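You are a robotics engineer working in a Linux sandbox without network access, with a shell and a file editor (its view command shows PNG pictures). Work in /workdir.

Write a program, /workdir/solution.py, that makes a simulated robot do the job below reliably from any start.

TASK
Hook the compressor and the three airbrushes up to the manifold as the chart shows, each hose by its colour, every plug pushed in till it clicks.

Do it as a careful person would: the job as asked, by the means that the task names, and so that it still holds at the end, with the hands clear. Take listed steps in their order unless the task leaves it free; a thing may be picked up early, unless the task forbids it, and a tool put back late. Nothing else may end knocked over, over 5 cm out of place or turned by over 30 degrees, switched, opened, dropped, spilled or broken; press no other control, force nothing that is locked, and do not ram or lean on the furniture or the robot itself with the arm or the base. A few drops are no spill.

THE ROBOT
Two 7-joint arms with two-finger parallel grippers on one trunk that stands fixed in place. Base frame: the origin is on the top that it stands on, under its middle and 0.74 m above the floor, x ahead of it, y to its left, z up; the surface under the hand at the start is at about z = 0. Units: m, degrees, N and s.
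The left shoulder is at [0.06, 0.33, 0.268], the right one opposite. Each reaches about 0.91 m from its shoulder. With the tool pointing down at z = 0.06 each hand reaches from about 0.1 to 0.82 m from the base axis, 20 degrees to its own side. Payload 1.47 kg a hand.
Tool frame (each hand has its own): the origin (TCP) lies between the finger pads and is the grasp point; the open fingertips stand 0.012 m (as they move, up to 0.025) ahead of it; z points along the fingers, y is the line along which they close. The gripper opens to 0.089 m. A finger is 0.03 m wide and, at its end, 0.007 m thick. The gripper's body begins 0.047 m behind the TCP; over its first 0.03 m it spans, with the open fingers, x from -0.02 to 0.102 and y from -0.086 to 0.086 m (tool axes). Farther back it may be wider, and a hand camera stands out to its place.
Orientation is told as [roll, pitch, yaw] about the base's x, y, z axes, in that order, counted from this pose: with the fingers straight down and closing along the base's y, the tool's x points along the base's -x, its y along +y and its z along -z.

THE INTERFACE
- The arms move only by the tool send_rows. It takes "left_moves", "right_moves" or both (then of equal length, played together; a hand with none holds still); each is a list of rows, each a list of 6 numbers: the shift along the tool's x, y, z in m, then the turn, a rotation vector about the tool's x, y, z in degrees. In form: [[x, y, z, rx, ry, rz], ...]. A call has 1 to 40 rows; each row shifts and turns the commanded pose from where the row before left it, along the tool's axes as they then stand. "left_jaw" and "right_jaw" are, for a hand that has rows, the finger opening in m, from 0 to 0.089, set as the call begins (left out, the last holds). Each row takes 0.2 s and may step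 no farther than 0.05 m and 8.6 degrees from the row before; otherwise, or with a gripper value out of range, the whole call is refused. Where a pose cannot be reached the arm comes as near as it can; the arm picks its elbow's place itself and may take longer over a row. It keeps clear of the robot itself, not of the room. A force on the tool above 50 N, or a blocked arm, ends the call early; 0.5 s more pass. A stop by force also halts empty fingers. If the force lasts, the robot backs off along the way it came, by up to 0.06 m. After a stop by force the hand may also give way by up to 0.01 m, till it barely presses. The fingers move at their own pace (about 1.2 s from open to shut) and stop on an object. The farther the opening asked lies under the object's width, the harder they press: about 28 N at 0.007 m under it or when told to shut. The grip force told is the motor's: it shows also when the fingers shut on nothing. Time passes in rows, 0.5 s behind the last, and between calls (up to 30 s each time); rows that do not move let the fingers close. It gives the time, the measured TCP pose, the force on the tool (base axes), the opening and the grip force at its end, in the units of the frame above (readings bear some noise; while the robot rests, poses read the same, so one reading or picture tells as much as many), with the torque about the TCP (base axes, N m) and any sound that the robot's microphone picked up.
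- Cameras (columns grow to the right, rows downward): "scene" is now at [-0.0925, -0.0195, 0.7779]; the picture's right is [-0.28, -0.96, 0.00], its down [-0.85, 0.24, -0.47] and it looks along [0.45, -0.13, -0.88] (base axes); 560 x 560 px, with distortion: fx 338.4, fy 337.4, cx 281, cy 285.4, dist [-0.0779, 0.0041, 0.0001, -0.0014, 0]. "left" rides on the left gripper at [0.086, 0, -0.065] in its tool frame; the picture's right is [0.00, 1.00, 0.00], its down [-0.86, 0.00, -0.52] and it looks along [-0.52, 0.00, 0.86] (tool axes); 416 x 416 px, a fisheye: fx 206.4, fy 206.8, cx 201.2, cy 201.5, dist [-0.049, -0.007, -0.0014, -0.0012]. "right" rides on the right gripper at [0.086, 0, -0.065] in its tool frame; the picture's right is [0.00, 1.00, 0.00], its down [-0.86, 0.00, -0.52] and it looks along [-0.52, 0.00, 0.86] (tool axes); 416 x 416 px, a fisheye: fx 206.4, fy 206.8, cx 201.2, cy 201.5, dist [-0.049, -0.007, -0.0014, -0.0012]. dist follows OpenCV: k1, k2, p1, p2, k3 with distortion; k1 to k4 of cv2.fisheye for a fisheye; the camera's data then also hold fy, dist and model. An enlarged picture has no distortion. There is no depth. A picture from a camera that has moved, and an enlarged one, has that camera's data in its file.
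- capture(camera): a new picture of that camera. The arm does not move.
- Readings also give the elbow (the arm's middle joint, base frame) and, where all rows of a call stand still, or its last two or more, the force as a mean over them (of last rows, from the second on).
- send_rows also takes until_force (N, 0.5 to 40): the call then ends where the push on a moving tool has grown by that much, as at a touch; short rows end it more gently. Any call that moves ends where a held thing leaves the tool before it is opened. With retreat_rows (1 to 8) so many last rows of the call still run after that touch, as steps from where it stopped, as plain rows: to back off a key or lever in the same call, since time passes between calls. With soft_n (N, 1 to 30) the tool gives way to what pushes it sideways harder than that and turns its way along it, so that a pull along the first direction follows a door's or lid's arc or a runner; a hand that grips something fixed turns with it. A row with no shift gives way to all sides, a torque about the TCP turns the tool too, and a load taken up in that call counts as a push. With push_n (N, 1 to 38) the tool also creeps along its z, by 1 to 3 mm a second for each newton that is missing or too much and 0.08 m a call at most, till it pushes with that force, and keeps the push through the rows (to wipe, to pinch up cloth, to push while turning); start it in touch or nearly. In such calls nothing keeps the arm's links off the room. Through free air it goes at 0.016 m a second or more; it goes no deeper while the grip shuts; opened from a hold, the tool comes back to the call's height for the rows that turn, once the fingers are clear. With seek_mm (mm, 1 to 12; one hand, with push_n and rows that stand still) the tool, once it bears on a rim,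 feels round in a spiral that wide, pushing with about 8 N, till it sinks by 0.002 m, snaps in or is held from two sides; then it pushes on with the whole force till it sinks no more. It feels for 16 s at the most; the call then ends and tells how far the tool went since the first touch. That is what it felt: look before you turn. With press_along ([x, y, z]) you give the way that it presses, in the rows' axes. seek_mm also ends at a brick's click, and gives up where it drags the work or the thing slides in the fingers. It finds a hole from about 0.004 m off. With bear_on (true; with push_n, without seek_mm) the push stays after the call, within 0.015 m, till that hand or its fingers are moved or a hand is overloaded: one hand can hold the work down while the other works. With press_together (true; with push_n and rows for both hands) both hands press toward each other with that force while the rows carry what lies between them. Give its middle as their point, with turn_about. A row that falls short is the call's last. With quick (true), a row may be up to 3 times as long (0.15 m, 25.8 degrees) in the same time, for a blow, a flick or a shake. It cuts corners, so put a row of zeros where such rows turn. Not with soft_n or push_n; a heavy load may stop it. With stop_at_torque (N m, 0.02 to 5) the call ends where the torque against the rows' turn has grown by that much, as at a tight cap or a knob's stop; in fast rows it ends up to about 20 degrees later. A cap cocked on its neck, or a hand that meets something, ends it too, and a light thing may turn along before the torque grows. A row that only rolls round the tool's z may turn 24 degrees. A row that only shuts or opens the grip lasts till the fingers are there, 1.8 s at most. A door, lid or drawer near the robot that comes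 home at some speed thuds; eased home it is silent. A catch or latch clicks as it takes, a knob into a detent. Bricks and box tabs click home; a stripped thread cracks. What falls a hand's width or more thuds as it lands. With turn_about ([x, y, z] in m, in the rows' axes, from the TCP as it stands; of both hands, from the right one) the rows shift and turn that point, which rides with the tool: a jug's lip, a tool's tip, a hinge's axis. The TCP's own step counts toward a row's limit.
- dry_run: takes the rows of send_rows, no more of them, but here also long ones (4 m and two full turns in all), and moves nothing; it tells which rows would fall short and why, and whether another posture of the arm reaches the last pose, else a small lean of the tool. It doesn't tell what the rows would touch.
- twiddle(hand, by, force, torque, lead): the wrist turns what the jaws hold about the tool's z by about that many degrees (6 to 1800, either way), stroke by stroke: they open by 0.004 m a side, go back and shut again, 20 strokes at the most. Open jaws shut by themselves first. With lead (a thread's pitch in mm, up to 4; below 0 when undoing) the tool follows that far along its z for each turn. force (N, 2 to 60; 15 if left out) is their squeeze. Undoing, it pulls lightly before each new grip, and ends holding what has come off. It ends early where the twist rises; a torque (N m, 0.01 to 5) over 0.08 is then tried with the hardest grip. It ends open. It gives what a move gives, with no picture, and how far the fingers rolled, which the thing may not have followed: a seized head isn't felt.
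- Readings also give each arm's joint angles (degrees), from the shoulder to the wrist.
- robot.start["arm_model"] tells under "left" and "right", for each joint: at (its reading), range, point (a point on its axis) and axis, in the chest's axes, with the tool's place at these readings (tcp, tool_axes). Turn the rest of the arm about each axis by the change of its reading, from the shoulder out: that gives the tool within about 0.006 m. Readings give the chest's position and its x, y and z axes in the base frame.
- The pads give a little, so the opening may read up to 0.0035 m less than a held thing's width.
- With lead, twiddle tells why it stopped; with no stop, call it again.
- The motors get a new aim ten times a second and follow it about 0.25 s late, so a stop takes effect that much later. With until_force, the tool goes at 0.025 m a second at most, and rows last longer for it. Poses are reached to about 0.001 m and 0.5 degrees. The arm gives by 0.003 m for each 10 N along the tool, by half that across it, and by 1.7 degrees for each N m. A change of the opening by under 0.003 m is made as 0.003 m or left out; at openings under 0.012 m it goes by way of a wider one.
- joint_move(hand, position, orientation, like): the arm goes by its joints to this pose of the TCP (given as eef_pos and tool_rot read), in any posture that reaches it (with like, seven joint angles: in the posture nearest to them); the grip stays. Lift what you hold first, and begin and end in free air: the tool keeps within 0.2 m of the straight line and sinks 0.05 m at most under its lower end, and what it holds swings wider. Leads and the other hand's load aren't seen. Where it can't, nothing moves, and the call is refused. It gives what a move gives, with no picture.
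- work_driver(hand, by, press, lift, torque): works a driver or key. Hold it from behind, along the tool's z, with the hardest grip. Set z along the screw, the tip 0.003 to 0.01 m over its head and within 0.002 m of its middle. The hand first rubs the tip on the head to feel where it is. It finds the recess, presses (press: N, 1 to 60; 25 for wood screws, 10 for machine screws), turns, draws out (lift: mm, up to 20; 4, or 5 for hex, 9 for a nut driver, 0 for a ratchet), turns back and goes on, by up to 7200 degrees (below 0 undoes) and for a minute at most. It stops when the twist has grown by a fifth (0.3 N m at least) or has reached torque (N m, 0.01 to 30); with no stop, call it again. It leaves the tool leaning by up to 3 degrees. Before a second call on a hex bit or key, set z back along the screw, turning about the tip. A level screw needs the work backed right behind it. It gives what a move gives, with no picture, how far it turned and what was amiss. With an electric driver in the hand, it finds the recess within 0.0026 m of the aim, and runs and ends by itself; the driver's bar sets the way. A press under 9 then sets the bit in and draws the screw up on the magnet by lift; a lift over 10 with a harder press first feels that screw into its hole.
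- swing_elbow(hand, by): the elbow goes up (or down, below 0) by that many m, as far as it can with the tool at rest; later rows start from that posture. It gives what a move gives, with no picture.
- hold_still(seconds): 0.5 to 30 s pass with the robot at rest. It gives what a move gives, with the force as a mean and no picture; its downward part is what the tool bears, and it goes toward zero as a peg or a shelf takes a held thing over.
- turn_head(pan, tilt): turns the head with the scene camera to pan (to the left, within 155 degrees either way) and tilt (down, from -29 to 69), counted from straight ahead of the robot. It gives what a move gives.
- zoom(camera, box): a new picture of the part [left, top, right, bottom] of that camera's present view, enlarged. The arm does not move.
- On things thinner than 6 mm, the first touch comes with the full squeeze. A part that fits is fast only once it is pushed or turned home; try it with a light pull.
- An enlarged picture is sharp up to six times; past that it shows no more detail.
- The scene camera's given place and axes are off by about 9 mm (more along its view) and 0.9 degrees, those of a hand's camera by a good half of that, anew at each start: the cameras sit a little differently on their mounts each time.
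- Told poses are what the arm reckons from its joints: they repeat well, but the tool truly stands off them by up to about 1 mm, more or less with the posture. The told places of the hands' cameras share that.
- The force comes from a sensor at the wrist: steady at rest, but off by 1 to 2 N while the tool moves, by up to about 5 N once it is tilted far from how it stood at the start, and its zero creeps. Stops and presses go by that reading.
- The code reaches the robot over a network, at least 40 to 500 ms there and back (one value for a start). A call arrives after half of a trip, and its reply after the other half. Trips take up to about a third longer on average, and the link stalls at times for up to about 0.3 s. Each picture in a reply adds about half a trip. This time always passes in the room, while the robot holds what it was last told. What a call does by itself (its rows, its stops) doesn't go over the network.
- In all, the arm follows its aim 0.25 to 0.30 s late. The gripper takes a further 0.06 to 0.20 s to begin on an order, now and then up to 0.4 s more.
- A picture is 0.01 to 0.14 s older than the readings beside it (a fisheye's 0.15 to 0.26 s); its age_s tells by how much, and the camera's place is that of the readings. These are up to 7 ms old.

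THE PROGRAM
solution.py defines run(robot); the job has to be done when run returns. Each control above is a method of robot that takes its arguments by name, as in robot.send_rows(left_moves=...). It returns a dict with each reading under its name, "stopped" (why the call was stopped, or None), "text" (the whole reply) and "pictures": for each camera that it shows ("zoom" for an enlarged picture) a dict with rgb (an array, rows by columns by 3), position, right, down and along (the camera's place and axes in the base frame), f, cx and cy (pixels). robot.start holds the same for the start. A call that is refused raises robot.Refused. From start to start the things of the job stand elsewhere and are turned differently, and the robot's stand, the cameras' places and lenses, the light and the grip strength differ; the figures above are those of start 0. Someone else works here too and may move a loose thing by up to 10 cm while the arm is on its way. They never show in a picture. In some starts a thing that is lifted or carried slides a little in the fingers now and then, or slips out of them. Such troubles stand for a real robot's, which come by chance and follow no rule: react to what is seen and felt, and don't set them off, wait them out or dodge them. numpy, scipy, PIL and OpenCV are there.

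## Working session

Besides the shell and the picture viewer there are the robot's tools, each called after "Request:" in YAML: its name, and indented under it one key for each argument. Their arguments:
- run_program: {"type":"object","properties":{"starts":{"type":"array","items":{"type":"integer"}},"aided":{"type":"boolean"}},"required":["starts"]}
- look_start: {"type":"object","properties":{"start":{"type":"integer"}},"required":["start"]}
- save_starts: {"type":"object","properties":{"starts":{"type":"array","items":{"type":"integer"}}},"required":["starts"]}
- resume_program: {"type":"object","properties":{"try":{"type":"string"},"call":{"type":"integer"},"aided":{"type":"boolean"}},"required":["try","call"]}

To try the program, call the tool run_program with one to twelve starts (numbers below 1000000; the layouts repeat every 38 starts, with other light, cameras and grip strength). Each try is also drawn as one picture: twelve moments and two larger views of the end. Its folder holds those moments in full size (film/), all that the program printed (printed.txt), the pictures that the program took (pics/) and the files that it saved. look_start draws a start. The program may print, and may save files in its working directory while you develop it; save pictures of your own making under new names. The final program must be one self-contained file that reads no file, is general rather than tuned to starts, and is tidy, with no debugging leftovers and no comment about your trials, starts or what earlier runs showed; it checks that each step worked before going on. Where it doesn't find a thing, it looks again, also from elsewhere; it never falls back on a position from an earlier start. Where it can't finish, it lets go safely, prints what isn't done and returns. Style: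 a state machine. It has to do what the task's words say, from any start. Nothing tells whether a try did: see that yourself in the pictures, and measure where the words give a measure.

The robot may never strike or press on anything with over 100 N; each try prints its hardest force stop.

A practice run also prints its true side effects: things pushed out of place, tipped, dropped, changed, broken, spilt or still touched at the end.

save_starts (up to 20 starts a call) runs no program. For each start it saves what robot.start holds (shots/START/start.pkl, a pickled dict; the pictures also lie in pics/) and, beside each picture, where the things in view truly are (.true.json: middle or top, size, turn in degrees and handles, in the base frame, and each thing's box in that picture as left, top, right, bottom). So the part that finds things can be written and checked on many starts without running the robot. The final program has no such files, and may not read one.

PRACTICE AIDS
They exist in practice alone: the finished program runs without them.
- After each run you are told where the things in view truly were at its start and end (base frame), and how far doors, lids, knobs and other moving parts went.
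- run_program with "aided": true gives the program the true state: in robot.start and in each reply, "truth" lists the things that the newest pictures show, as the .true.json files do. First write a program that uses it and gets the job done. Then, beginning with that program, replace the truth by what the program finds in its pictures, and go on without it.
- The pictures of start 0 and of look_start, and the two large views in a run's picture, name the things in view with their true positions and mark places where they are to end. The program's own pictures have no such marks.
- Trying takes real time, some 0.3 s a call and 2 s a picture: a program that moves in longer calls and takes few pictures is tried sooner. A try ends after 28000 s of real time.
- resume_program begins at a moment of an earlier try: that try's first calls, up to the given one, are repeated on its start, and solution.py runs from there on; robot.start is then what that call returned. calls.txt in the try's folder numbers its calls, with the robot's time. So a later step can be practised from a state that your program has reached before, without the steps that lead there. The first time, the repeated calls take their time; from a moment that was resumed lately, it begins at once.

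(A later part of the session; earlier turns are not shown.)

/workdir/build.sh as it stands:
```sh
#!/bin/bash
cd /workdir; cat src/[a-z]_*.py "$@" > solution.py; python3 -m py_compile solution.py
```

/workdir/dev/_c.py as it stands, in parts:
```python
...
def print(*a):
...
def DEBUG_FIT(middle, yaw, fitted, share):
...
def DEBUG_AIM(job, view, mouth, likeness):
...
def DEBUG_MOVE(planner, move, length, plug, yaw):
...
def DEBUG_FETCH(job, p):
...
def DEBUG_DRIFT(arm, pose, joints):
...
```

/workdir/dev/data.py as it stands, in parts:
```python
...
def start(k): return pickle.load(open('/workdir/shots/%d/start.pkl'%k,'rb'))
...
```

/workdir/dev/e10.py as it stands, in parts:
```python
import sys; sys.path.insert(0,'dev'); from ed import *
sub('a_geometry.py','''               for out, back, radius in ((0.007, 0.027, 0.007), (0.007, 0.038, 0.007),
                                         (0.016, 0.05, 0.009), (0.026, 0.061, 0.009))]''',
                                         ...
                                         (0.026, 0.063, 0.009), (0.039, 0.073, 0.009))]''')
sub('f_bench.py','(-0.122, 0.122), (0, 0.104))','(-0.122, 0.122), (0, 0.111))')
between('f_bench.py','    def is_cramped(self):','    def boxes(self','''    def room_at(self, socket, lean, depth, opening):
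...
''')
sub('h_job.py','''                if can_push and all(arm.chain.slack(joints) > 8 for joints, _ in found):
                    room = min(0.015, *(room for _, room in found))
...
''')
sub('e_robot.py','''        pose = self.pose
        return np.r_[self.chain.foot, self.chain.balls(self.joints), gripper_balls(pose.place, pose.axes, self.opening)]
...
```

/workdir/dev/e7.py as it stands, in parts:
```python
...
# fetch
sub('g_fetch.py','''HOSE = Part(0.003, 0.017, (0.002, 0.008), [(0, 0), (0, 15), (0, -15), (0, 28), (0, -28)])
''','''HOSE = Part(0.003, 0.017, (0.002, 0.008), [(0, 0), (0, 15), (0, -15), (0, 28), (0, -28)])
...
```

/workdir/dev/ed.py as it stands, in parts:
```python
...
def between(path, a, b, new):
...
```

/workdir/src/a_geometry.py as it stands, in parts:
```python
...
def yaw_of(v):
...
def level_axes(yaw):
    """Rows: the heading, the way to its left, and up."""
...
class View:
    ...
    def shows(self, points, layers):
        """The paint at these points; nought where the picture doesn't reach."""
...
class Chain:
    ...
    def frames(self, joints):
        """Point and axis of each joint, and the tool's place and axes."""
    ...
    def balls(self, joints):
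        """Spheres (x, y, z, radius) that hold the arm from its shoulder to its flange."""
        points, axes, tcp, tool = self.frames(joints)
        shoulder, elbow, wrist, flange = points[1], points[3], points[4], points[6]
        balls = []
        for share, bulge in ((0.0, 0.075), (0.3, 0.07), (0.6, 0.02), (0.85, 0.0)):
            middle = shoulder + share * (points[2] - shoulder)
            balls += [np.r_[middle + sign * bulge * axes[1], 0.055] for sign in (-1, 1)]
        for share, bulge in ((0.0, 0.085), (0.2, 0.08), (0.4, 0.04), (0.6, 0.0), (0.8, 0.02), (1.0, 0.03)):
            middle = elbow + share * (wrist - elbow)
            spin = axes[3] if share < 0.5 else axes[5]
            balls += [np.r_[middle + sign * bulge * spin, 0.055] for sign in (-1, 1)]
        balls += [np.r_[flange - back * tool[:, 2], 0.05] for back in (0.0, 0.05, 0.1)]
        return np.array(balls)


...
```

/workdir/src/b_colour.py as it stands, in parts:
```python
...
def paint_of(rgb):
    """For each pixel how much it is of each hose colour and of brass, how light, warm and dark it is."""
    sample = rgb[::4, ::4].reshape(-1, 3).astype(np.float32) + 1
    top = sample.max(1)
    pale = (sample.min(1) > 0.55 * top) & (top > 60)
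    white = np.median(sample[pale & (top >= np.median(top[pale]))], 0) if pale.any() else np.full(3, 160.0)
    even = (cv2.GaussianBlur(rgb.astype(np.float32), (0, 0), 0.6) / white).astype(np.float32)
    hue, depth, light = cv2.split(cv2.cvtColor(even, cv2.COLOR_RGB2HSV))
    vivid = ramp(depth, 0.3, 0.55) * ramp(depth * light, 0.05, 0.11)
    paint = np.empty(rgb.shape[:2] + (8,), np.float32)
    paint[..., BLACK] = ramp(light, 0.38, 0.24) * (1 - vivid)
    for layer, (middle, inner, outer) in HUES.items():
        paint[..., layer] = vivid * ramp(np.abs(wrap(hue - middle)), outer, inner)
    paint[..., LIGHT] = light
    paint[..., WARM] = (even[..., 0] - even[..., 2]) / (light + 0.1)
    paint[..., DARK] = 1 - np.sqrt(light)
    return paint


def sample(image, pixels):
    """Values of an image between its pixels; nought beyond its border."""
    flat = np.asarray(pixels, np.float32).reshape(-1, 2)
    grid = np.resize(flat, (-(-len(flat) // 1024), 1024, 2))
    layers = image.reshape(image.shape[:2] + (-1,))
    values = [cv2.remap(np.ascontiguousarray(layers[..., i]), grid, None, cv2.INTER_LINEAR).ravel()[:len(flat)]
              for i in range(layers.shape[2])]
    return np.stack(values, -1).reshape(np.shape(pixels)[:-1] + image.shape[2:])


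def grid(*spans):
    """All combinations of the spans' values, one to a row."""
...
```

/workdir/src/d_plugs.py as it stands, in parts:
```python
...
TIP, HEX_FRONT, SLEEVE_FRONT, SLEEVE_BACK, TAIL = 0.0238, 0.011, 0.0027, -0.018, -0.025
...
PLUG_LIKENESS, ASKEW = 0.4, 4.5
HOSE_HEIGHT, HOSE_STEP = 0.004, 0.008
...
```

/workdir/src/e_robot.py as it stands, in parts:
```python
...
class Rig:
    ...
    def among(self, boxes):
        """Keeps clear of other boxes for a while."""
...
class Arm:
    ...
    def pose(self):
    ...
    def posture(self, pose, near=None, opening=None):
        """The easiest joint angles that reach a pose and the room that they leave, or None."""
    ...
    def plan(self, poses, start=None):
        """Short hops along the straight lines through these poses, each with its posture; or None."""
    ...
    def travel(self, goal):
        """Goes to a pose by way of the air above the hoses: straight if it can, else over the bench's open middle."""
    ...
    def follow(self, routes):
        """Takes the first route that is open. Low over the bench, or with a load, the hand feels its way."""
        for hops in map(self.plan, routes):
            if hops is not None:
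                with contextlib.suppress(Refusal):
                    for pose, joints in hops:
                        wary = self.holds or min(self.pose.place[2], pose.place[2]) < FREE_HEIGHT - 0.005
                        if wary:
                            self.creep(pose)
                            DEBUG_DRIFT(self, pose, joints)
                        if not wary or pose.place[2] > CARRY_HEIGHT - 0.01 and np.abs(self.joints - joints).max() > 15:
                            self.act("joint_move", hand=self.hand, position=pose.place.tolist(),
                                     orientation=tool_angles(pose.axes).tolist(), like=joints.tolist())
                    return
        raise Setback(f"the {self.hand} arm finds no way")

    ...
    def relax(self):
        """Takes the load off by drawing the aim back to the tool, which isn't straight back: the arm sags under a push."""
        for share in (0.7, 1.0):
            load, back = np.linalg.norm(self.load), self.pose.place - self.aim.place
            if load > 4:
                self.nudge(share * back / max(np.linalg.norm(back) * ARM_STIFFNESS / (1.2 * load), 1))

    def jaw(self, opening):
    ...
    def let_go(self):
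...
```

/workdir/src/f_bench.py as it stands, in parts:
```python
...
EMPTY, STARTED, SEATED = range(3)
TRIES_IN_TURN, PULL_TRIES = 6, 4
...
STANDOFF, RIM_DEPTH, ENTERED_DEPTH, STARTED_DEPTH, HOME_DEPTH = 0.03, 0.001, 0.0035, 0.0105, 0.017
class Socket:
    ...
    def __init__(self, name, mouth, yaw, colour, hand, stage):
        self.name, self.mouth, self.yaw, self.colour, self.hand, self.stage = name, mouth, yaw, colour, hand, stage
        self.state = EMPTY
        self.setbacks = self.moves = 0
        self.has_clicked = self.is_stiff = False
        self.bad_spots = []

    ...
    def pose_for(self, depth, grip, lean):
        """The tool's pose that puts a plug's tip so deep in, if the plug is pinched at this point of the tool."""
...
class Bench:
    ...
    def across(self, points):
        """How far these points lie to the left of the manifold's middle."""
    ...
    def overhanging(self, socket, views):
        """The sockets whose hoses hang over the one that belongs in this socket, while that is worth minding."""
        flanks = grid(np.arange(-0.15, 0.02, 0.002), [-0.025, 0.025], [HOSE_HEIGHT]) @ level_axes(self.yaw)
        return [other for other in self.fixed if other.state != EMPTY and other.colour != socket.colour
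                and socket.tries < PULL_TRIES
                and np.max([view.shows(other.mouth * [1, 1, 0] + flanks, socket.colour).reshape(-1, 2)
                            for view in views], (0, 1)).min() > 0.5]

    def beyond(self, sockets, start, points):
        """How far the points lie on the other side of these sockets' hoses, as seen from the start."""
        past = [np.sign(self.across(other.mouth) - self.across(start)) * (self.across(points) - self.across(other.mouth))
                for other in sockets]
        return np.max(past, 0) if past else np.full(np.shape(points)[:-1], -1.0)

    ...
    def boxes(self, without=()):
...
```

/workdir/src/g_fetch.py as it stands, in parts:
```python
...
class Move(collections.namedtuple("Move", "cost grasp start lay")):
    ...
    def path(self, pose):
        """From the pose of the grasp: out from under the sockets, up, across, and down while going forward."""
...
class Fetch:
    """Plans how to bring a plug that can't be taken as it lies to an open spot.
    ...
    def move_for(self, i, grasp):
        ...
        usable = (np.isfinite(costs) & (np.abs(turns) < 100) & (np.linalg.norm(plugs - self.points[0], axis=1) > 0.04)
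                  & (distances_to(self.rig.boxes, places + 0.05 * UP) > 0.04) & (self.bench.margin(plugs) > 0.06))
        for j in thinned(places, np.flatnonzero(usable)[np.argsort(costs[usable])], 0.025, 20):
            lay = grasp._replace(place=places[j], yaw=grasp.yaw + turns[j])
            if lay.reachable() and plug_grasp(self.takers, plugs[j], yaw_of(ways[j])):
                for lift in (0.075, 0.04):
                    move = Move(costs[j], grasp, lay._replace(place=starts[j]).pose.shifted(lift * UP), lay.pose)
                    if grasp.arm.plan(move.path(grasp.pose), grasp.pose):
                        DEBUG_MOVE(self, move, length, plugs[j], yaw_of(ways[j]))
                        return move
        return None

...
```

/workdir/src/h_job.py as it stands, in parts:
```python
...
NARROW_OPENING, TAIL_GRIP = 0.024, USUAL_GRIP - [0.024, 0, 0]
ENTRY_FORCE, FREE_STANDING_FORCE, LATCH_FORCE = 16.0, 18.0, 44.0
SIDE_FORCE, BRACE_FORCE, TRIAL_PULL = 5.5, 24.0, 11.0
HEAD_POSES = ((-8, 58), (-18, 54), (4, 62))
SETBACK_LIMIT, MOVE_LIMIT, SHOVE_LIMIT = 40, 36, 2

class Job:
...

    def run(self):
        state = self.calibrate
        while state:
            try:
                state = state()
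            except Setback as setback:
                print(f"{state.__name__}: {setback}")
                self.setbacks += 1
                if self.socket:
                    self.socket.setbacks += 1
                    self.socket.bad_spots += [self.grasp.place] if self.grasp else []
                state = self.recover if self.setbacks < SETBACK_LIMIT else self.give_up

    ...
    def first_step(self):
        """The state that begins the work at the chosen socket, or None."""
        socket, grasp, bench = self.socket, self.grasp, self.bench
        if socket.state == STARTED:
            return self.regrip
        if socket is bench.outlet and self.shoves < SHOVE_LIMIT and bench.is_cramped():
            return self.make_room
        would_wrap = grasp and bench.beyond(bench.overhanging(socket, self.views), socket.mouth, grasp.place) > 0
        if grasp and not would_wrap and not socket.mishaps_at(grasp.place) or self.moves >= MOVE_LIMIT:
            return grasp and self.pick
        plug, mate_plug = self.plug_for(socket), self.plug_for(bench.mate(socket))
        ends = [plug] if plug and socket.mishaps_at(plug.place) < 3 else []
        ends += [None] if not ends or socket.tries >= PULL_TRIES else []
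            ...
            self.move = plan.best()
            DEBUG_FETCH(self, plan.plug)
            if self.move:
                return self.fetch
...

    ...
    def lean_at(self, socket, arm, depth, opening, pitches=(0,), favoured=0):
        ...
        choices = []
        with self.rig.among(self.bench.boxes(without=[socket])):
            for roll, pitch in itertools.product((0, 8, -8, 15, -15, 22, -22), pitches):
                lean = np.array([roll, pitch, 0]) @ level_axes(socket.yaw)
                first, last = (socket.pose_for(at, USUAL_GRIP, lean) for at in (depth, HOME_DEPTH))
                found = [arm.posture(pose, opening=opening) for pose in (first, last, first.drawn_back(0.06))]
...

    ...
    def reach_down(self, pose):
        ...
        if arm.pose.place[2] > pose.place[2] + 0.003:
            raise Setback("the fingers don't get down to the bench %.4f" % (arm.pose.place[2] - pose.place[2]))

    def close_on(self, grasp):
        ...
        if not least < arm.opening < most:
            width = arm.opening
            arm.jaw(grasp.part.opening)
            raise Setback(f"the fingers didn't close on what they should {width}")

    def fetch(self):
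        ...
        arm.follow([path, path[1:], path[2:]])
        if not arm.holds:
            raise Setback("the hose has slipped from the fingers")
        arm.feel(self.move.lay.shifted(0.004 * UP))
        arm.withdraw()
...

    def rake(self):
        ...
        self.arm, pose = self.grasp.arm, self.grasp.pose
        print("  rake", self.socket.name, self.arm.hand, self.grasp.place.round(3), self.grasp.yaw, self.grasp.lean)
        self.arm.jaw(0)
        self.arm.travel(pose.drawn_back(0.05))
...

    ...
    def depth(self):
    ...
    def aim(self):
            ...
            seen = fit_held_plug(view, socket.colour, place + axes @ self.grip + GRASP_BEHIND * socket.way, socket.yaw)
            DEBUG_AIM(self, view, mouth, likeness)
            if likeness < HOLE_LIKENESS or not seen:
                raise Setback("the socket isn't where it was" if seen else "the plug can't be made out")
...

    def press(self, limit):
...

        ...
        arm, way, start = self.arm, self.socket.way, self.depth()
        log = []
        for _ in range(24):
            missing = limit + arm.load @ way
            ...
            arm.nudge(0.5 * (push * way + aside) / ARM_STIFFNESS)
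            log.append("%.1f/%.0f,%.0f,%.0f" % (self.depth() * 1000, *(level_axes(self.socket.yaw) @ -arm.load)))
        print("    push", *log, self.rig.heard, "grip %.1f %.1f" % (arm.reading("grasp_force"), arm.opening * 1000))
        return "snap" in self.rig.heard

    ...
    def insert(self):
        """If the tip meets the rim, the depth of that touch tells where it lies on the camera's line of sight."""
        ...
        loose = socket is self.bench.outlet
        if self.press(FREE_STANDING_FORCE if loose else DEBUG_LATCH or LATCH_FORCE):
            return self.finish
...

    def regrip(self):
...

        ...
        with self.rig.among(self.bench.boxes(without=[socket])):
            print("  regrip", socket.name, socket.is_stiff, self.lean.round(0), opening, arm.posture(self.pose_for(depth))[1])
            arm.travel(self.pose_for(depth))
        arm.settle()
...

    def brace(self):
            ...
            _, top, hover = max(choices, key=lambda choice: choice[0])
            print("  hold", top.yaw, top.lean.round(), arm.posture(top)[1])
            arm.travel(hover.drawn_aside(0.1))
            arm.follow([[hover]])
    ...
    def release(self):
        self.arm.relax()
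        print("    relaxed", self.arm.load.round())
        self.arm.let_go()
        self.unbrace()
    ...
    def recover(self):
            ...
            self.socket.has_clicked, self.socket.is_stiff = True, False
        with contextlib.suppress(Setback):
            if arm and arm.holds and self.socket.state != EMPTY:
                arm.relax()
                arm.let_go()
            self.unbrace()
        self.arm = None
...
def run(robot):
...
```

```bash
cd /workdir && cat src/c_fixtures.py src/d_plugs.py; cat dev/ed.py
```

```text
# ---------------------------------------------------------------- sockets, compressor and chart

PORT_HEIGHT, PORT_PITCH = 0.055, 0.06
BRUSH_HEIGHT, BRUSH_PITCH = 0.093, 0.085
LABEL_PLACE, LABEL_HALF = np.array([0.0224, 0.0, 0.0246]), np.array([0.0, 0.0428, 0.0111])
CHART_DEPTH, CHART_FOOT, CHART_LEAN, CHART_MARGIN = 0.13, 0.096, 0.386, 0.165
HOLE_LIKENESS = 0.33


def socket_likeness(view, mouths, yaw):
    """How much each place looks like a dark hole in a brass face."""
    angles = np.arange(12) * math.pi / 6
    circle = np.outer(np.cos(angles), heading(yaw + 90)) + np.outer(np.sin(angles), UP)
    spots = np.r_[0.0015 * circle[::3], 0.0033 * circle, 0.0057 * circle]
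    seen = view.shows(mouths[:, None] + spots, [LIGHT, WARM])
    (hole_light, hole_warm), (face_light, face_warm) = seen[:, :16].mean(1).T, seen[:, 16:].mean(1).T
    dullest = np.sort(seen[:, 16:, 1], 1)[:, :4].mean(1)
    return np.minimum(face_warm - hole_warm + 1 - hole_light / (face_light + 0.05), 4 * dullest) / 2


def find_hole(view, guess, yaw, radius):
    """The socket mouth at the guess's height that lies within the radius, and how like one it looks."""
    best = np.array(guess, float)
    for reach, step in ((radius, 0.001), (0.0015, 0.0002)):
        mouths = best + grid(span(reach, step), span(reach, step), [0.0])
        likeness = socket_likeness(view, mouths, yaw)
        best = mouths[likeness.argmax()]
    return np.average(mouths, 0, np.maximum(likeness - 0.97 * likeness.max(), 1e-9)), float(likeness.max())


def find_holes(view, height, yaw):
    """All socket mouths in a picture, each with its likeness, supposing that they lie at this height."""
    size = round(0.016 * float(view.scale(view.at_height(np.full(2, len(view.rgb) / 2), height))))
    step = max(size // 24, 1)
    rows, columns = np.nonzero(cv2.blur(view.paint[..., BRASS], (size, size))[::step, ::step] > 0.12)
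    if not len(rows):
        return []
    mouths = view.at_height(np.c_[columns, rows] * float(step), height)
    likeness = socket_likeness(view, mouths, yaw)
    found = []
    while likeness.max() > 0.8 * HOLE_LIKENESS and len(found) < 12:
        mouth = mouths[likeness.argmax()]
        found.append(find_hole(view, mouth, yaw, 0.001))
        likeness[np.linalg.norm(mouths - mouth, axis=1) < 0.02] = 0
    return [hole for hole in found if hole[1] > HOLE_LIKENESS]


def find_row(views, count, height, pitch):
    """The mouths of so many sockets that stand in a row, from left to right, or None."""
    holes = [hole for view in views for hole in find_holes(view, height, 0.0)]
    mouths = np.array([mouth for mouth, _ in holes])
    best, row = 0.0, None
    for left, right in itertools.permutations(mouths, 2):
        line = left - right
        if abs(np.linalg.norm(line) / (pitch * (count - 1)) - 1) < 0.06 and abs(yaw_of(line) - 90) < 30:
            apart = np.linalg.norm(np.linspace(left, right, count)[:, None] - mouths, axis=2)
            likeness = sum(holes[i][1] for i in apart.argmin(1))
            if apart.min(1).max() < 0.005 and likeness > best:
                best, row = likeness, mouths[apart.argmin(1)]
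    return row


def camera_correction(camera, seen, true):
    """The turn and shift that make a camera which saw points at some places see them at their true ones."""
    rays = unit(seen - camera)

    def misfit(p):
        return np.r_[(unit(true - camera - p[:3]) - rays @ turn(p[3:]).T).ravel() / 0.0012, p[:3] / 0.007, p[3:] / 0.01]

    p = least_squares(misfit, np.zeros(6)).x
    return turn(p[3:]), camera + p[:3] - turn(p[3:]) @ camera


def label_contrast(view, middles, yaw):
    """How clearly the compressor's white label stands on teal at these places, facing this way."""
    corners = np.array([(0, -1, -1), (0, -1, 1), (0, 1, 1), (0, 1, -1)]) * LABEL_HALF @ level_axes(yaw)
    points, out = polygon_edges(corners, np.array([(0, 1), (1, 2), (2, 3), (3, 0)]), -heading(yaw), 12)
    outside, inside = (view.shows(middles[:, None] + points + 0.0012 * way, [TEAL, LIGHT]) for way in (out, -out))
    edges = ((outside - inside) @ [0.5, -0.5]).reshape(-1, 4, 12).mean(2)
    return np.minimum(edges.mean(1), 2 * edges.min(1) + 0.1)


def find_compressor(view):
    """The mouth of the compressor's socket and the heading that leads into it, going by its label; or None."""
    body = cv2.morphologyEx(np.uint8(view.paint[..., TEAL] > 0.3), cv2.MORPH_OPEN, np.ones((3, 3)))
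    pale = (view.paint[..., LIGHT] > 0.45) & (view.paint[..., :LIGHT].max(2) < 0.2)
    within = pale & cv2.morphologyEx(body, cv2.MORPH_CLOSE, np.ones((55, 55)))
    _, _, stats, patches = cv2.connectedComponentsWithStats(cv2.morphologyEx(within, cv2.MORPH_CLOSE, np.ones((7, 7))))
    largest = 1 + np.argsort(-stats[1:, cv2.CC_STAT_AREA])[:3]
    if not len(largest):
        return None
    middles, yaw = view.at_height(patches[largest], PORT_HEIGHT + LABEL_PLACE[2]), 0.0
    for reach, step, swing in ((0.009, 0.0015, span(75, 3)), (0.003, 0.0003, span(3, 0.5))):
        middles = (middles[:, None] + grid(span(reach, step), span(reach, step), [0.0])).reshape(-1, 3)
        contrast = np.array([label_contrast(view, middles, yaw + by) for by in swing])
        weights = np.maximum(contrast - 0.98 * contrast.max(), 1e-12)
        middles, yaw = np.average(middles, 0, weights.sum(0))[None], yaw + np.average(swing, 0, weights.sum(1))
    return (middles[0] - LABEL_PLACE @ level_axes(yaw), float(yaw)) if contrast.max() > 0.25 else None


def teal_bodies(view):
    """Where thick teal things stand on the bench, the largest first."""
    thick = cv2.morphologyEx(np.uint8(view.paint[..., TEAL] > 0.4), cv2.MORPH_OPEN, np.ones((7, 7)))
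    _, _, stats, middles = cv2.connectedComponentsWithStats(thick)
    return [view.at_height(middles[i], 0.06) for i in 1 + np.argsort(-stats[1:, cv2.CC_STAT_AREA])]


def brush_colours(view, mouths, yaw):
    """The colour of the handle above each airbrush socket, or None."""
    handle = grid([0.043], span(0.002, 0.002), np.linspace(0.05, 0.085, 8)) @ level_axes(yaw)
    seen = view.shows(mouths[:, None] + handle, [PINK, BLUE, TEAL]).mean(1)
    colours = [(PINK, BLUE, TEAL)[i] for i in seen.argmax(1)]
    return colours if seen.max(1).min() > 0.5 and len(set(colours)) == 3 else None


def read_chart(view, middle, yaw):
    """The colours of the lines that leave ports 1 to 3 on the chart, and a point on its left edge; or None.

    The chart leans back behind the given point. Each line is a U whose left leg hangs from its port.
    """
    height, across = grid(np.arange(0.3, 0.11, -0.001), -span(0.4, 0.001)).T
    board = np.c_[CHART_DEPTH + CHART_LEAN * (height - CHART_FOOT), across, height - middle[2]]
    board = (middle + board @ level_axes(yaw)).reshape(-1, len(span(0.4, 0.001)), 3)
    legs = []
    for colour in (PINK, BLUE, TEAL):
        inked = cv2.morphologyEx(np.uint8(view.shows(board, colour) > 0.3), cv2.MORPH_CLOSE, np.ones((13, 13)))
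        blots = cv2.dilate(cv2.morphologyEx(inked, cv2.MORPH_OPEN, np.ones((13, 13))), np.ones((15, 15)))
        stats = cv2.connectedComponentsWithStats(inked & ~blots)[2][1:]
        lines = stats[(stats[:, cv2.CC_STAT_WIDTH] > 40) & (stats[:, cv2.CC_STAT_HEIGHT] > 20)]
        if not len(lines):
            return None
        legs.append((lines[lines[:, cv2.CC_STAT_WIDTH].argmax(), cv2.CC_STAT_LEFT], colour))
    columns, colours = zip(*sorted(legs))
    steps = np.diff(columns)
    if steps.min() < 25 or steps.max() > 55:
        return None
    return list(colours), board[-1, columns[0]] + CHART_MARGIN * heading(yaw + 90)


# ---------------------------------------------------------------- fingers, plugs and hoses

CAMERA_PLACE = np.array([0.0863, 0.0, -0.0646])
CAMERA_AXES = unit([[0.0, 1.0, 0.0], [-0.856, 0.0, -0.517], [-0.517, 0.0, 0.856]]).T
FINGER = np.array([[16.6, 2.0, 21.8], [17.3, 6.1, 20.9], [12.6, 7.6, 9.4], [6.0, 14.1, 15.9], [8.9, 13.1, -14.0],
                   [-11.2, 1.7, -13.1], [-13.6, -0.2, -11.8], [-15.2, 0.0, 24.9], [13.4, 0.0, 24.9]]) / 1000
FINGER_EDGES = np.array([(0, 1), (1, 2), (2, 3), (3, 4), (5, 6), (6, 7), (7, 8)])
FINGER_OPENING = 0.03

TIP, HEX_FRONT, SLEEVE_FRONT, SLEEVE_BACK, TAIL = 0.0238, 0.011, 0.0027, -0.018, -0.025
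NIPPLE_RADIUS, SLEEVE_RADIUS, TAIL_RADIUS = 0.00345, 0.0079, 0.0044
TRUE_TIP, PLUG_HEIGHT, PLUG_BULGE = 0.025, 0.0075, 0.006
PLUG_LIKENESS, ASKEW = 0.4, 4.5
HOSE_HEIGHT, HOSE_STEP = 0.004, 0.008


def fit_fingers(view, opening):
    """The turn and shift that bring a hand camera, given in the tool's frame, to its true place; and the fit."""
    def outline(p):
        points, out = polygon_edges(FINGER + [0, (opening + p[6]) / 2, 0], FINGER_EDGES, view.axes[:, 2], 4)
        points, out = np.r_[points, points * [1, -1, 1]], np.r_[out, out * [1, -1, 1]]
        return (points - view.place) @ turn(p[3:6]).T + view.place + p[:3], out, np.full(len(out), DARK)

    shifts = grid(span(0.014, 0.001), span(0.014, 0.001), span(0.014, 0.002)) @ view.axes.T
    p, share = fit_outline(view, outline, np.zeros(7), [0.005] * 3 + [0.004] * 3 + [0.0003], shifts, 0.0015)
    back = turn(-p[3:6])
    return back, view.place - back @ (view.place + p[:3]), share


def plug_axis(yaw, pitch):
    return np.array([math.cos(yaw) * math.cos(pitch), math.sin(yaw) * math.cos(pitch), math.sin(pitch)])


def plug_outline(view, colour, pose):
    """Edges of a held plug at (x, y, z, yaw, pitch), without the sleeve's flanks, which the fingers hide."""
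    axis = plug_axis(*pose[3:5])
    sight = unit(pose[:3] - view.place)
    side = unit(np.cross(axis, sight))
    face = np.cross(axis, side)
    from_behind = np.sign(axis @ sight)
    slope = (SLEEVE_RADIUS - TAIL_RADIUS) / (SLEEVE_BACK - TAIL)
    sink = np.clip(slope * (axis @ sight) / (face @ sight), -0.9, 0.9)
    edges = []
    for out in (side, -side):
        ring = math.sqrt(1 - sink ** 2) * out + sink * face
        edges += [(s * axis + NIPPLE_RADIUS * out, out, BRASS) for s in (0.019, 0.0205, 0.022, 0.0235)]
        edges += [(s * axis + (TAIL_RADIUS + slope * (s - TAIL)) * ring, unit(ring - slope * axis), colour)
                  for s in np.linspace(TAIL + 0.001, SLEEVE_BACK - 0.002, 4)]
    for angle in span(0.45, 0.15):
        ring = math.cos(angle) * face + math.sin(angle) * side
        edges += [(TIP * axis + from_behind * NIPPLE_RADIUS * ring, axis, BRASS),
                  (SLEEVE_FRONT * axis + SLEEVE_RADIUS * ring, -axis, BRASS)]
    points, out, layers = zip(*edges)
    return pose[:3] + np.array(points), np.array(out), np.array(layers)


def fit_held_plug(view, colour, middle, yaw):
    """The tip and the axis of a plug that is held at about this place, or None.

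    One picture tells little about its height. A plug that is held nose down lay propped up on a hose, so it is higher.
    """
    outline = functools.partial(plug_outline, view, colour)
    shifts = grid(span(0.012, 0.001), span(0.002, 0.001), [0.0]) @ level_axes(yaw)
    guesses = [np.r_[middle + PLUG_HEIGHT * max(-pitch, 0) * UP, math.radians(yaw), pitch]
               for pitch in np.radians([0, 6, -7, -14])]
    fits = [fit_outline(view, outline, guess, [0.005, 0.005, 0.0002, 0.05, 0.04], shifts, 0.0012) for guess in guesses]
    fitted, share = max(fits, key=lambda fit: fit[1] - 0.6 * abs(fit[0][4]))
    axis = plug_axis(*fitted[3:])
    DEBUG_FIT(middle, yaw, fitted, share)
    return (fitted[:3] + TRUE_TIP * axis, axis) if share > 0.25 else None


Plug = collections.namedtuple("Plug", "colour place yaw likeness view")
PLUG_PARTS = ([(0.014, 0), (0.018, 0), (0.0215, 0)],
              [(0.007, -0.004), (0.007, 0), (0.007, 0.004)],
              [(along, side) for along in (-0.001, -0.008, -0.015) for side in (-0.005, 0, 0.005)] + [(-0.024, 0)] * 2,
              [(0.0295, 0), (0.0295, 0), (0.02, -0.0072), (0.02, 0.0072), (-0.003, 0), (-0.003, 0)],
              [(along, side) for along in (-0.012, -0.028) for side in (-0.014, 0.014)])


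def plug_likeness(view, places, yaws):
    """For each place, heading and colour how much that looks like a plug lying there."""
    spots = np.array([np.array(sum(PLUG_PARTS, [])) @ level_axes(yaw)[:2] for yaw in yaws])
    seen = view.shows(places[:, None, None] + spots, [BLACK, PINK, BLUE, TEAL, BRASS])
    ends = np.cumsum([len(part) for part in PLUG_PARTS[:-1]])
    nipple, collar, sleeve, beside_brass, beside_sleeve = (part.mean(2) for part in np.split(seen, ends, 2))
    brass = (nipple + collar + 2 * np.minimum(nipple, collar)) / 4 * (1 - beside_brass)
    return brass[..., [BRASS]] * (sleeve * (1 - beside_sleeve))[..., :BRASS]


def in_sight(view, points, boxes):
    """Which of these points on the bench no box hides from the camera."""
    sight = view.place - points
    lines = points[:, None] + np.arange(0.0, 0.2, 0.005)[:, None] * (sight / sight[:, 2:])[:, None]
    return (distances_to(boxes, lines).min(1) > 0) & view.covers(points)


def find_plugs(view, boxes):
    """The plugs that lie on the bench outside of the boxes and their shadows."""
    rows, columns = np.nonzero(cv2.blur(view.paint[..., BRASS], (3, 3)) > 0.5)
    if not len(rows):
        return []
    brass = view.at_height(np.c_[columns, rows].astype(float), PLUG_HEIGHT)
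    brass = np.unique(np.round(brass[view.scale(brass) > 500] / 0.0025), axis=0) * 0.0025
    brass = brass[in_sight(view, brass, boxes)]
    if not len(brass):
        return []
    yaws = np.arange(-180, 180, 10)
    middles = brass[:, None] - 0.007 * heading(yaws)
    likeness = np.concatenate([plug_likeness(view, middles[:, i], [yaw]) for i, yaw in enumerate(yaws)], 1)
    plugs = []
    while likeness.max() > 0.8 * PLUG_LIKENESS and len(plugs) < 12:
        i, j, colour = np.unravel_index(likeness.argmax(), likeness.shape)
        places, near = middles[i, j] + grid(span(0.003, 0.0005), span(0.003, 0.0005), [0.0]), yaws[j] + span(9, 1.5)
        finer = plug_likeness(view, places, near)[..., colour]
        weights = np.maximum(finer - 0.9 * finer.max(), 0)
        place, yaw = np.average(places, 0, weights.sum(1)), np.average(near, 0, weights.sum(0))
        sight = place - view.place
        parallax = PLUG_BULGE * (sight @ heading(yaw)) / -sight[2] * heading(yaw)
        plugs.append(Plug(int(colour), place - parallax, float(yaw), float(finer.max()), view))
        likeness[np.linalg.norm(brass - place - 0.012 * heading(yaw), axis=1) < 0.0135] = 0
        likeness[np.linalg.norm(middles - place, axis=2) < 0.012] = 0
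    return [plug for plug in plugs if plug.likeness > PLUG_LIKENESS]


class TopView(View):
    """What several pictures show on the bench, as seen from straight above."""

    PIXEL, CORNER = 0.002, np.array([-0.1, -0.9])

    def __init__(self, views, hung):
        """The hoses that hang from the given sockets are drawn wherever they may be, since their height isn't seen."""
        rows, columns = np.mgrid[:800, :400]
        points = np.dstack([np.dstack([columns, rows]) * self.PIXEL + self.CORNER, np.full(rows.shape, HOSE_HEIGHT)])
        self.paint = np.max([view.shows(points, slice(LIGHT)) for view in views], 0)
        eye, ghosts = views[0].place, np.zeros_like(self.paint)
        for socket in hung:
            near = np.linalg.norm(points - socket.mouth, axis=2) < 0.28
            for z in np.arange(0.015, socket.mouth[2], 0.01):
                seen = self.shows(eye + (points[near] - eye) * eye[2] / (eye[2] - z), socket.colour)
                ghosts[near, socket.colour] = np.maximum(ghosts[near, socket.colour], seen)
        self.paint = np.maximum(self.paint, ghosts)

    def project(self, points):
        return (np.asarray(points)[..., :2] - self.CORNER) / self.PIXEL

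    def free_room(self, without):
        """A function that tells how far points lie from the nearest hose but the one of the given colour."""
        taken = ndimage.uniform_filter(np.delete(self.paint[..., :BRASS], without, 2).max(2), 3) > 0.4
        distances = np.float32(ndimage.distance_transform_edt(~taken) * self.PIXEL)
        return lambda points: sample(distances, self.project(points))


def hose_likeness(view, colour, points, yaws):
    """How much a line of this colour and of a hose's width runs through each point at its heading."""
    middle, left, right = (view.shows(points + by * heading(yaws + 90), colour) for by in (0, 0.0075, -0.0075))
    return middle * (1 - 0.85 * np.maximum(left, right))


def trace_hose(view, colour, start, yaw):
    """Follows a hose from a point on; gives points along it, a step apart, and its heading at each."""
    bends = span(16, 4)
    paths, scores = np.array([[np.r_[start[:2], HOSE_HEIGHT, yaw]]]), np.zeros(1)
    best, top = paths[0], 0.0
    for _ in range(round(0.75 / HOSE_STEP)):
        yaws = paths[:, -1, 3:] + bends
        ways = HOSE_STEP * heading(yaws)
        seen = sum(hose_likeness(view, colour, paths[:, -1:, :3] + share * ways, yaws) for share in (0.5, 1.0)) / 2
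        totals = (scores[:, None] + seen - 0.25 - 0.001 * bends ** 2).ravel()
        ends = np.dstack([paths[:, -1:, :3] + ways, yaws]).reshape(-1, 4)
        order = np.argsort(-totals)
        kept = order[np.sort(np.unique(np.round(ends[order] / [0.002, 0.002, 1, 8]), axis=0, return_index=True)[1])[:80]]
        paths, scores = np.concatenate([paths[kept // len(bends)], ends[kept, None]], 1), totals[kept]
        if scores[0] > top:
            best, top = paths[0], scores[0]
        elif scores[0] < top - 2.0:
            break
    return best[:, :3], best[:, 3]


def find_hose(view, colour, near, yaw, reach):
    """The point and heading of the hose that passes within reach of a point, and how like one it looks."""
    across, yaws = grid(span(reach, 0.0005), yaw + span(40, 2)).T
    points = near * [1, 1, 0] + HOSE_HEIGHT * UP + across[:, None] * heading(yaw + 90)
    ways = heading(yaws)
    likeness = np.mean([hose_likeness(view, colour, points + by * ways, yaws) for by in span(0.018, 0.003)], 0)
    close = (np.abs(across - across[likeness.argmax()]) < 0.004) * np.maximum(likeness - 0.9 * likeness.max(), 1e-9)
    return np.average(points, 0, close), float(np.average(yaws, 0, close)), float(likeness.max())
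def sub(path, old, new, count=1):
    path='/workdir/src/'+path if '/' not in path else path
    s=open(path).read(); assert s.count(old)>=1, (path, old); open(path,'w').write(s.replace(old,new,count))
def between(path, a, b, new):
    path='/workdir/src/'+path if '/' not in path else path
    s=open(path).read(); i=s.index(a); j=s.index(b,i); open(path,'w').write(s[:i]+new+s[j:])
```

```bash
cd /workdir && cat > dev/e11.py <<'EOF'
import sys; sys.path.insert(0,'dev'); from ed import *
# robustness
sub('f_bench.py', '''        flanks = grid(np.arange(-0.15, 0.02, 0.002), [-0.025, 0.025], [HOSE_HEIGHT]) @ level_axes(self.yaw)
        return [other for other in self.fixed if other.state != EMPTY and other.colour != socket.colour
                and socket.tries < PULL_TRIES
                and np.max([view.shows(other.mouth * [1, 1, 0] + flanks, socket.colour).reshape(-1, 2)
                            for view in views], (0, 1)).min() > 0.5]
''', '''        flanks = np.array([grid(np.arange(-0.15, 0.02, 0.002), [0.022 * side, 0.036 * side], [HOSE_HEIGHT])
                           for side in (-1, 1)]) @ level_axes(self.yaw)

        def passes_under(other):
            seen = [view.shows(other.mouth * [1, 1, 0] + flanks, socket.colour) for view in views]
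            return np.max(seen, (0, 2)).min() > 0.5

        hung = [other for other in self.fixed if other.state != EMPTY and other.colour != socket.colour]
        return list(filter(passes_under, hung)) if socket.tries < PULL_TRIES else []
''')
sub('f_bench.py', '''        past = [np.sign(self.across(other.mouth) - self.across(start)) * (self.across(points) - self.across(other.mouth))
                for other in sockets]
''', '''        lines = [self.across(other.mouth) for other in sockets]
        past = [np.sign(line - self.across(start)) * (self.across(points) - line) for line in lines]
''')
sub('f_bench.py', "self.setbacks = self.moves = 0", "self.setbacks = self.moves = self.misses = 0")
sub('h_job.py', '''        if not arm.holds:
            socket.state = EMPTY
''', '''        socket.misses = 0 if arm.holds else socket.misses + 1
        if socket.misses > 1:
            socket.state, socket.has_clicked = EMPTY, False
''')
sub('d_plugs.py', '''    for _ in range(round(0.75 / HOSE_STEP)):
''', '''    for step in range(round(0.75 / HOSE_STEP)):
''')
sub('d_plugs.py', "        if scores[0] > top:", "        if scores[0] > top or step == 0:")
sub('d_plugs.py', '''        kept = order[np.sort(np.unique(np.round(ends[order] / [0.002, 0.002, 1, 8]), axis=0, return_index=True)[1])[:80]]
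''', '''        distinct = np.unique(np.round(ends[order] / [0.002, 0.002, 1, 8]), axis=0, return_index=True)[1]
        kept = order[np.sort(distinct)[:80]]
''')
sub('d_plugs.py', "weights = np.maximum(finer - 0.9 * finer.max(), 0)", "weights = np.maximum(finer - 0.9 * finer.max(), 1e-12)")
sub('h_job.py', "SETBACK_LIMIT, MOVE_LIMIT, SHOVE_LIMIT = 40, 36, 2", "SETBACK_LIMIT, MOVE_LIMIT, SHOVE_LIMIT = 50, 50, 2")
sub('h_job.py', '''    def run(self):
        state = self.calibrate''', '''    def run(self):
        """Whatever goes wrong in a state, the hands are brought to safety and the bench is looked at anew."""
        state = self.calibrate''')
sub('h_job.py', "            except Setback as setback:", "            except Exception as setback:")
sub('h_job.py', '''            with contextlib.suppress(Setback):
                step()
        sockets = [socket.name for socket in self.bench.sockets if socket.state != SEATED] if self.bench else ["any socket"]
        print("Not done: no plug has clicked into", ", ".join(sockets))
''', '''            with contextlib.suppress(Exception):
                step()
        if self.bench and self.bench.outlet:
            names = [socket.name for socket in self.bench.sockets if socket.state != SEATED]
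            print("Not done: no plug has clicked in at", ", ".join(names) or "-, but the last check failed")
        else:
            print("Not done: the sockets weren't all found, so no hose is hooked up.")
''')
sub('h_job.py', '''            names = [socket.name for socket in self.bench.sockets if socket.state != SEATED]
            print("Not done: no plug has clicked in at", ", ".join(names) or "-, but the last check failed")
''', '''            missing = [f"the plug at {socket.name}" for socket in self.bench.sockets if socket.state != SEATED]
            print("Not done:", ", ".join(missing or ["the last look at the plugs"]))
''')
# leftovers
sub('h_job.py', "            DEBUG_FETCH(self, plan.plug)\n", "")
sub('h_job.py', "            DEBUG_AIM(self, view, mouth, likeness)\n", "")
sub('h_job.py', "DEBUG_LATCH or LATCH_FORCE", "LATCH_FORCE")
sub('d_plugs.py', "    DEBUG_FIT(middle, yaw, fitted, share)\n", "")
sub('g_fetch.py', "                        DEBUG_MOVE(self, move, length, plugs[j], yaw_of(ways[j]))\n", "")
sub('e_robot.py', "                            DEBUG_DRIFT(self, pose, joints)\n", "")
sub('h_job.py', "        log = []\n", "")
between('h_job.py', '            log.append(', '        return "snap" in self.rig.heard', '')
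between('h_job.py', '        print("  rake"', '        self.arm.jaw(0)', '')
between('h_job.py', '            print("  regrip"', '            arm.travel(self.pose_for(depth))', '')
between('h_job.py', '            print("  hold"', '            arm.travel(hover', '')
between('h_job.py', '        print("    relaxed"', '        self.arm.let_go()', '')
sub('h_job.py', '''bench %.4f" % (arm.pose.place[2] - pose.place[2]))''', 'bench")')
sub('h_job.py', "            width = arm.opening\n", "")
sub('h_job.py', '''f"the fingers didn't close on what they should {width}"''', '''"the fingers didn't close on what they should"''')
# long lines
sub('h_job.py', '''            with self.rig.among(self.bench.boxes(without=[socket])):
                can_lean = leans_left and all(arm.posture(socket.pose_for(at, grip, lean)) for at in (-STANDOFF, HOME_DEPTH))
            if abs(pitch) < ASKEW or not can_lean:
''', '''            with self.rig.among(self.bench.boxes(without=[socket])):
                can_lean = all(arm.posture(socket.pose_for(at, grip, lean)) for at in (-STANDOFF, HOME_DEPTH))
            if abs(pitch) < ASKEW or not can_lean or not leans_left:
''')
sub('e_robot.py', '''"""Takes the load off by drawing the aim back to the tool, which isn't straight back: the arm sags under a push."""''', '''"""Takes the load off by drawing the aim back to where the tool truly is, for the arm sags under a push."""''')
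EOF
python3 dev/e11.py && ./build.sh && grep -n "DEBUG" solution.py; awk 'length>120{print FILENAME": "FNR": "$0}' solution.py; grep -n "print(" solution.py; wc -l solution.py
```

```text
1432:                print(f"{state.__name__}: {setback}")
1508:            print("All plugs have clicked in.")
1534:                    print(f"{socket.name}: the plug has come out")
1900:        print(f"{socket.name}: the {NAMES[socket.colour]} plug is in")
1949:            print("Not done:", ", ".join(missing or ["the last look at the plugs"]))
1951:            print("Not done: the sockets weren't all found, so no hose is hooked up.")
1955 solution.py
```

```bash
cd /workdir && cp dev/debug.py dev/debug_old.py && cat > dev/debug.py <<'EOF'

_print = print
def print(*a):
    line = ' '.join(map(str, a))
    open('log.txt', 'a').write(line + '\n')
    if line.startswith(('Not done', 'All plugs')): _print(line)

_call = Rig.call
def _logged(self, control, **a):
    r = _call(self, control, **a)
    if (r.get('stopped') and ('as much as was asked' not in r['stopped'] or a.get('until_force') == SNAG_FORCE)) or ('heard' in r['text'] and 'heard: snap' not in r['text']):
        print('   [%s %.0f] %s %s' % (control, r['clock'], (r.get('stopped') or '')[:110], [l for l in r['text'].splitlines() if 'heard' in l]))
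    return r
Rig.call = _logged

_best = Fetch.best
def _best_logged(self):
    m = _best(self); p = self.plug
    at = '%s %.0f' % (p.place[:2].round(3), p.yaw) if p else 'unseen'
    if not m: print('  no move for', self.socket.name, at); return m
    g = m.grasp
    print('  fetch %s %s: %s %s lean%s at %s %.0f to %s %.0f h%.2f c%.2f over%d t%.0f' % (self.socket.name, at, g.arm.hand, 'plug' if g.part is PLUG else 'hose', g.lean, g.place[:2].round(3), g.yaw, m.lay.place[:2].round(3), m.lay.yaw, m.start.place[2], m.cost, len(self.overhanging), self.rig.readings['clock']))
    return m
Fetch.best = _best_logged

_press, _nudge, _L = Job.press, Arm.nudge, []
def _press_logged(self, limit):
    log = []
    def nudge(arm, shift):
        _nudge(arm, shift); log.append("%.1f/%.0f,%.0f,%.0f" % (self.depth() * 1000, *(level_axes(self.socket.yaw) @ -arm.load)))
    Arm.nudge = nudge
    try: return _press(self, limit)
    finally: Arm.nudge = _nudge; print("    push", *log, self.rig.heard)
Job.press = _press_logged
EOF
cat > dev/unused.py <<'EOF'
import ast, collections, re
s=open('solution.py').read(); t=ast.parse(s)
defs=set()
for n in ast.walk(t):
    if isinstance(n,(ast.FunctionDef,ast.ClassDef)): defs.add(n.name)
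    if isinstance(n,ast.Name) and isinstance(n.ctx,ast.Store): defs.add(n.id)
    if isinstance(n,ast.Attribute) and isinstance(n.ctx,ast.Store): defs.add(n.attr)
    if isinstance(n,ast.alias): defs.add((n.asname or n.name).split('.')[0])
loads=collections.Counter([n.id for n in ast.walk(t) if isinstance(n,ast.Name) and isinstance(n.ctx,ast.Load)]+[n.attr for n in ast.walk(t) if isinstance(n,ast.Attribute) and isinstance(n.ctx,ast.Load)])
print('unused:',[d for d in defs if not loads[d] and not d.startswith('_')])
import builtins
args={a.arg for n in ast.walk(t) if isinstance(n,ast.arguments) for a in n.args+n.kwonlyargs+[x for x in (n.vararg,n.kwarg) if x]}|{n.name for n in ast.walk(t) if isinstance(n,ast.ExceptHandler)}
print('undefined:',{n.id for n in ast.walk(t) if isinstance(n,ast.Name) and n.id not in defs|args and not hasattr(builtins,n.id)})
for f in ast.walk(t):
    if isinstance(f,ast.FunctionDef):
        st={n.id for n in ast.walk(f) if isinstance(n,ast.Name) and isinstance(n.ctx,ast.Store)}|{a.arg for a in f.args.args}
        ld={n.id for n in ast.walk(f) if isinstance(n,ast.Name) and isinstance(n.ctx,ast.Load)}
        if st-ld-{'_','self'}: print(f.name, st-ld-{'_','self'})
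EOF
python3 dev/unused.py; head -30 dev/kin.py; timeout 500 python3 dev/t_comp.py 2>&1 | tail -22
```

```text
unused: ['HEX_FRONT']
undefined: set()
balls {'tcp'}
exec(open('dev/mock.py').read())
LOG=[]
def _goto(self,pose,near=None):
    near=self.joints if near is None else near
    c=[j for _,j in self.chain.postures(pose.place,pose.yaw,pose.axes) if self.chain.slack(j)>0]
    if not c: LOG.append('UNREACHED %s'%pose.place); return
    put(self.rig,self.hand,pose,min(c,key=lambda j:np.abs(j-near).max()),self.opening)
def _feel(self,goal,force=8,step=0): 
    _goto(self,goal); LOG.append('%s>%s'%(self.hand[0],goal.place.round(2))); return force!=5
def _act(self,control,**a):
    if control=='joint_move':
        self.rig.readings.update({self.hand+'_eef_pos':a['position'],self.hand+'_tool_rot':a['orientation'],self.hand+'_joint angles':a['like']}); LOG.append('%s=%s'%(self.hand[0],np.round(a['position'],2)))
def _jaw(self,o): self.shut=o==0; self.rig.readings[self.hand+'_width']=o or getattr(self,'thing',1e-4)
Arm.feel=_feel; Arm.act=_act; Arm.jaw=_jaw; Arm.nudge=lambda self,s: np.zeros(3); Arm.relax=Arm.settle=lambda self: None
DEBUG_DRIFT=lambda *a: None
def layout(job,seed):
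    r=np.random.default_rng(seed); b=job.bench; IN=b.fixed[0].mouth
    yaw=r.uniform(-36,36); c=IN+[r.uniform(.07,min(.2,.66-IN[0])),r.uniform(.092,.195),0]
    b.outlet.mouth=c-.095*heading(yaw); b.outlet.yaw=yaw; job.rig.boxes=b.boxes()
0/0 rel[101.  95.] y0 ok el58 UNREACHED
1/0 rel[ 11. 128.] y5 ok el86
2/0 rel[ 94. 132.] y2 ok el109
3/0 rel[49. 88.] y36 ok el75
4/0 rel[ 32. 144.] y32 ok el68
5/0 rel[-10. 156.] y-26 ok el68
6/0 rel[ 55. 118.] y10 ok el75
7/0 rel[ 95. 121.] y35 ok el66
8/0 rel[ 49. 151.] y-29 ok el73
9/0 rel[44. 81.] y14 ok el70
10/0 rel[ 27. 148.] y10 ok el75
11/0 rel[ 56. 109.] y20 ok el71
12/0 rel[67. 84.] y35 SHOVE ok el63
13/0 rel[63. 64.] y18 SHOVE ok el61
14/0 rel[ 16. 136.] y-13 ok el85
15/0 rel[ 71. 120.] y29 ok el73
16/0 rel[-23. 153.] y1 ok el87
17/0 rel[ 84. 123.] y-4 ok el68
18/0 rel[ 38. 140.] y-26 ok el103
19/0 rel[33. 82.] y34 ok el68
```

```bash
cd /workdir && python3 - <<'EOF'
import sys; sys.path.insert(0,'dev'); from ed import *
sub('d_plugs.py', "TIP, HEX_FRONT, SLEEVE_FRONT, SLEEVE_BACK, TAIL = 0.0238, 0.011, 0.0027, -0.018, -0.025", "TIP, SLEEVE_FRONT, SLEEVE_BACK, TAIL = 0.0238, 0.0027, -0.018, -0.025")
sub('a_geometry.py', "        points, axes, tcp, tool = self.frames(joints)\n        shoulder", "        points, axes, _, tool = self.frames(joints)\n        shoulder")
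sub('b_colour.py', '''    sample = rgb[::4, ::4].reshape(-1, 3).astype(np.float32) + 1
    top = sample.max(1)
    pale = (sample.min(1) > 0.55 * top) & (top > 60)
    white = np.median(sample[pale''', '''    pixels = rgb[::4, ::4].reshape(-1, 3).astype(np.float32) + 1
    top = pixels.max(1)
    pale = (pixels.min(1) > 0.55 * top) & (top > 60)
    white = np.median(pixels[pale''')
sub('b_colour.py', "    grid = np.resize(flat,", "    sheet = np.resize(flat,")
sub('b_colour.py', "layers[..., i]), grid, None", "layers[..., i]), sheet, None")
EOF
./build.sh && python3 dev/unused.py && cp -r src old/src_v9
```

```text
unused: []
undefined: set()
```

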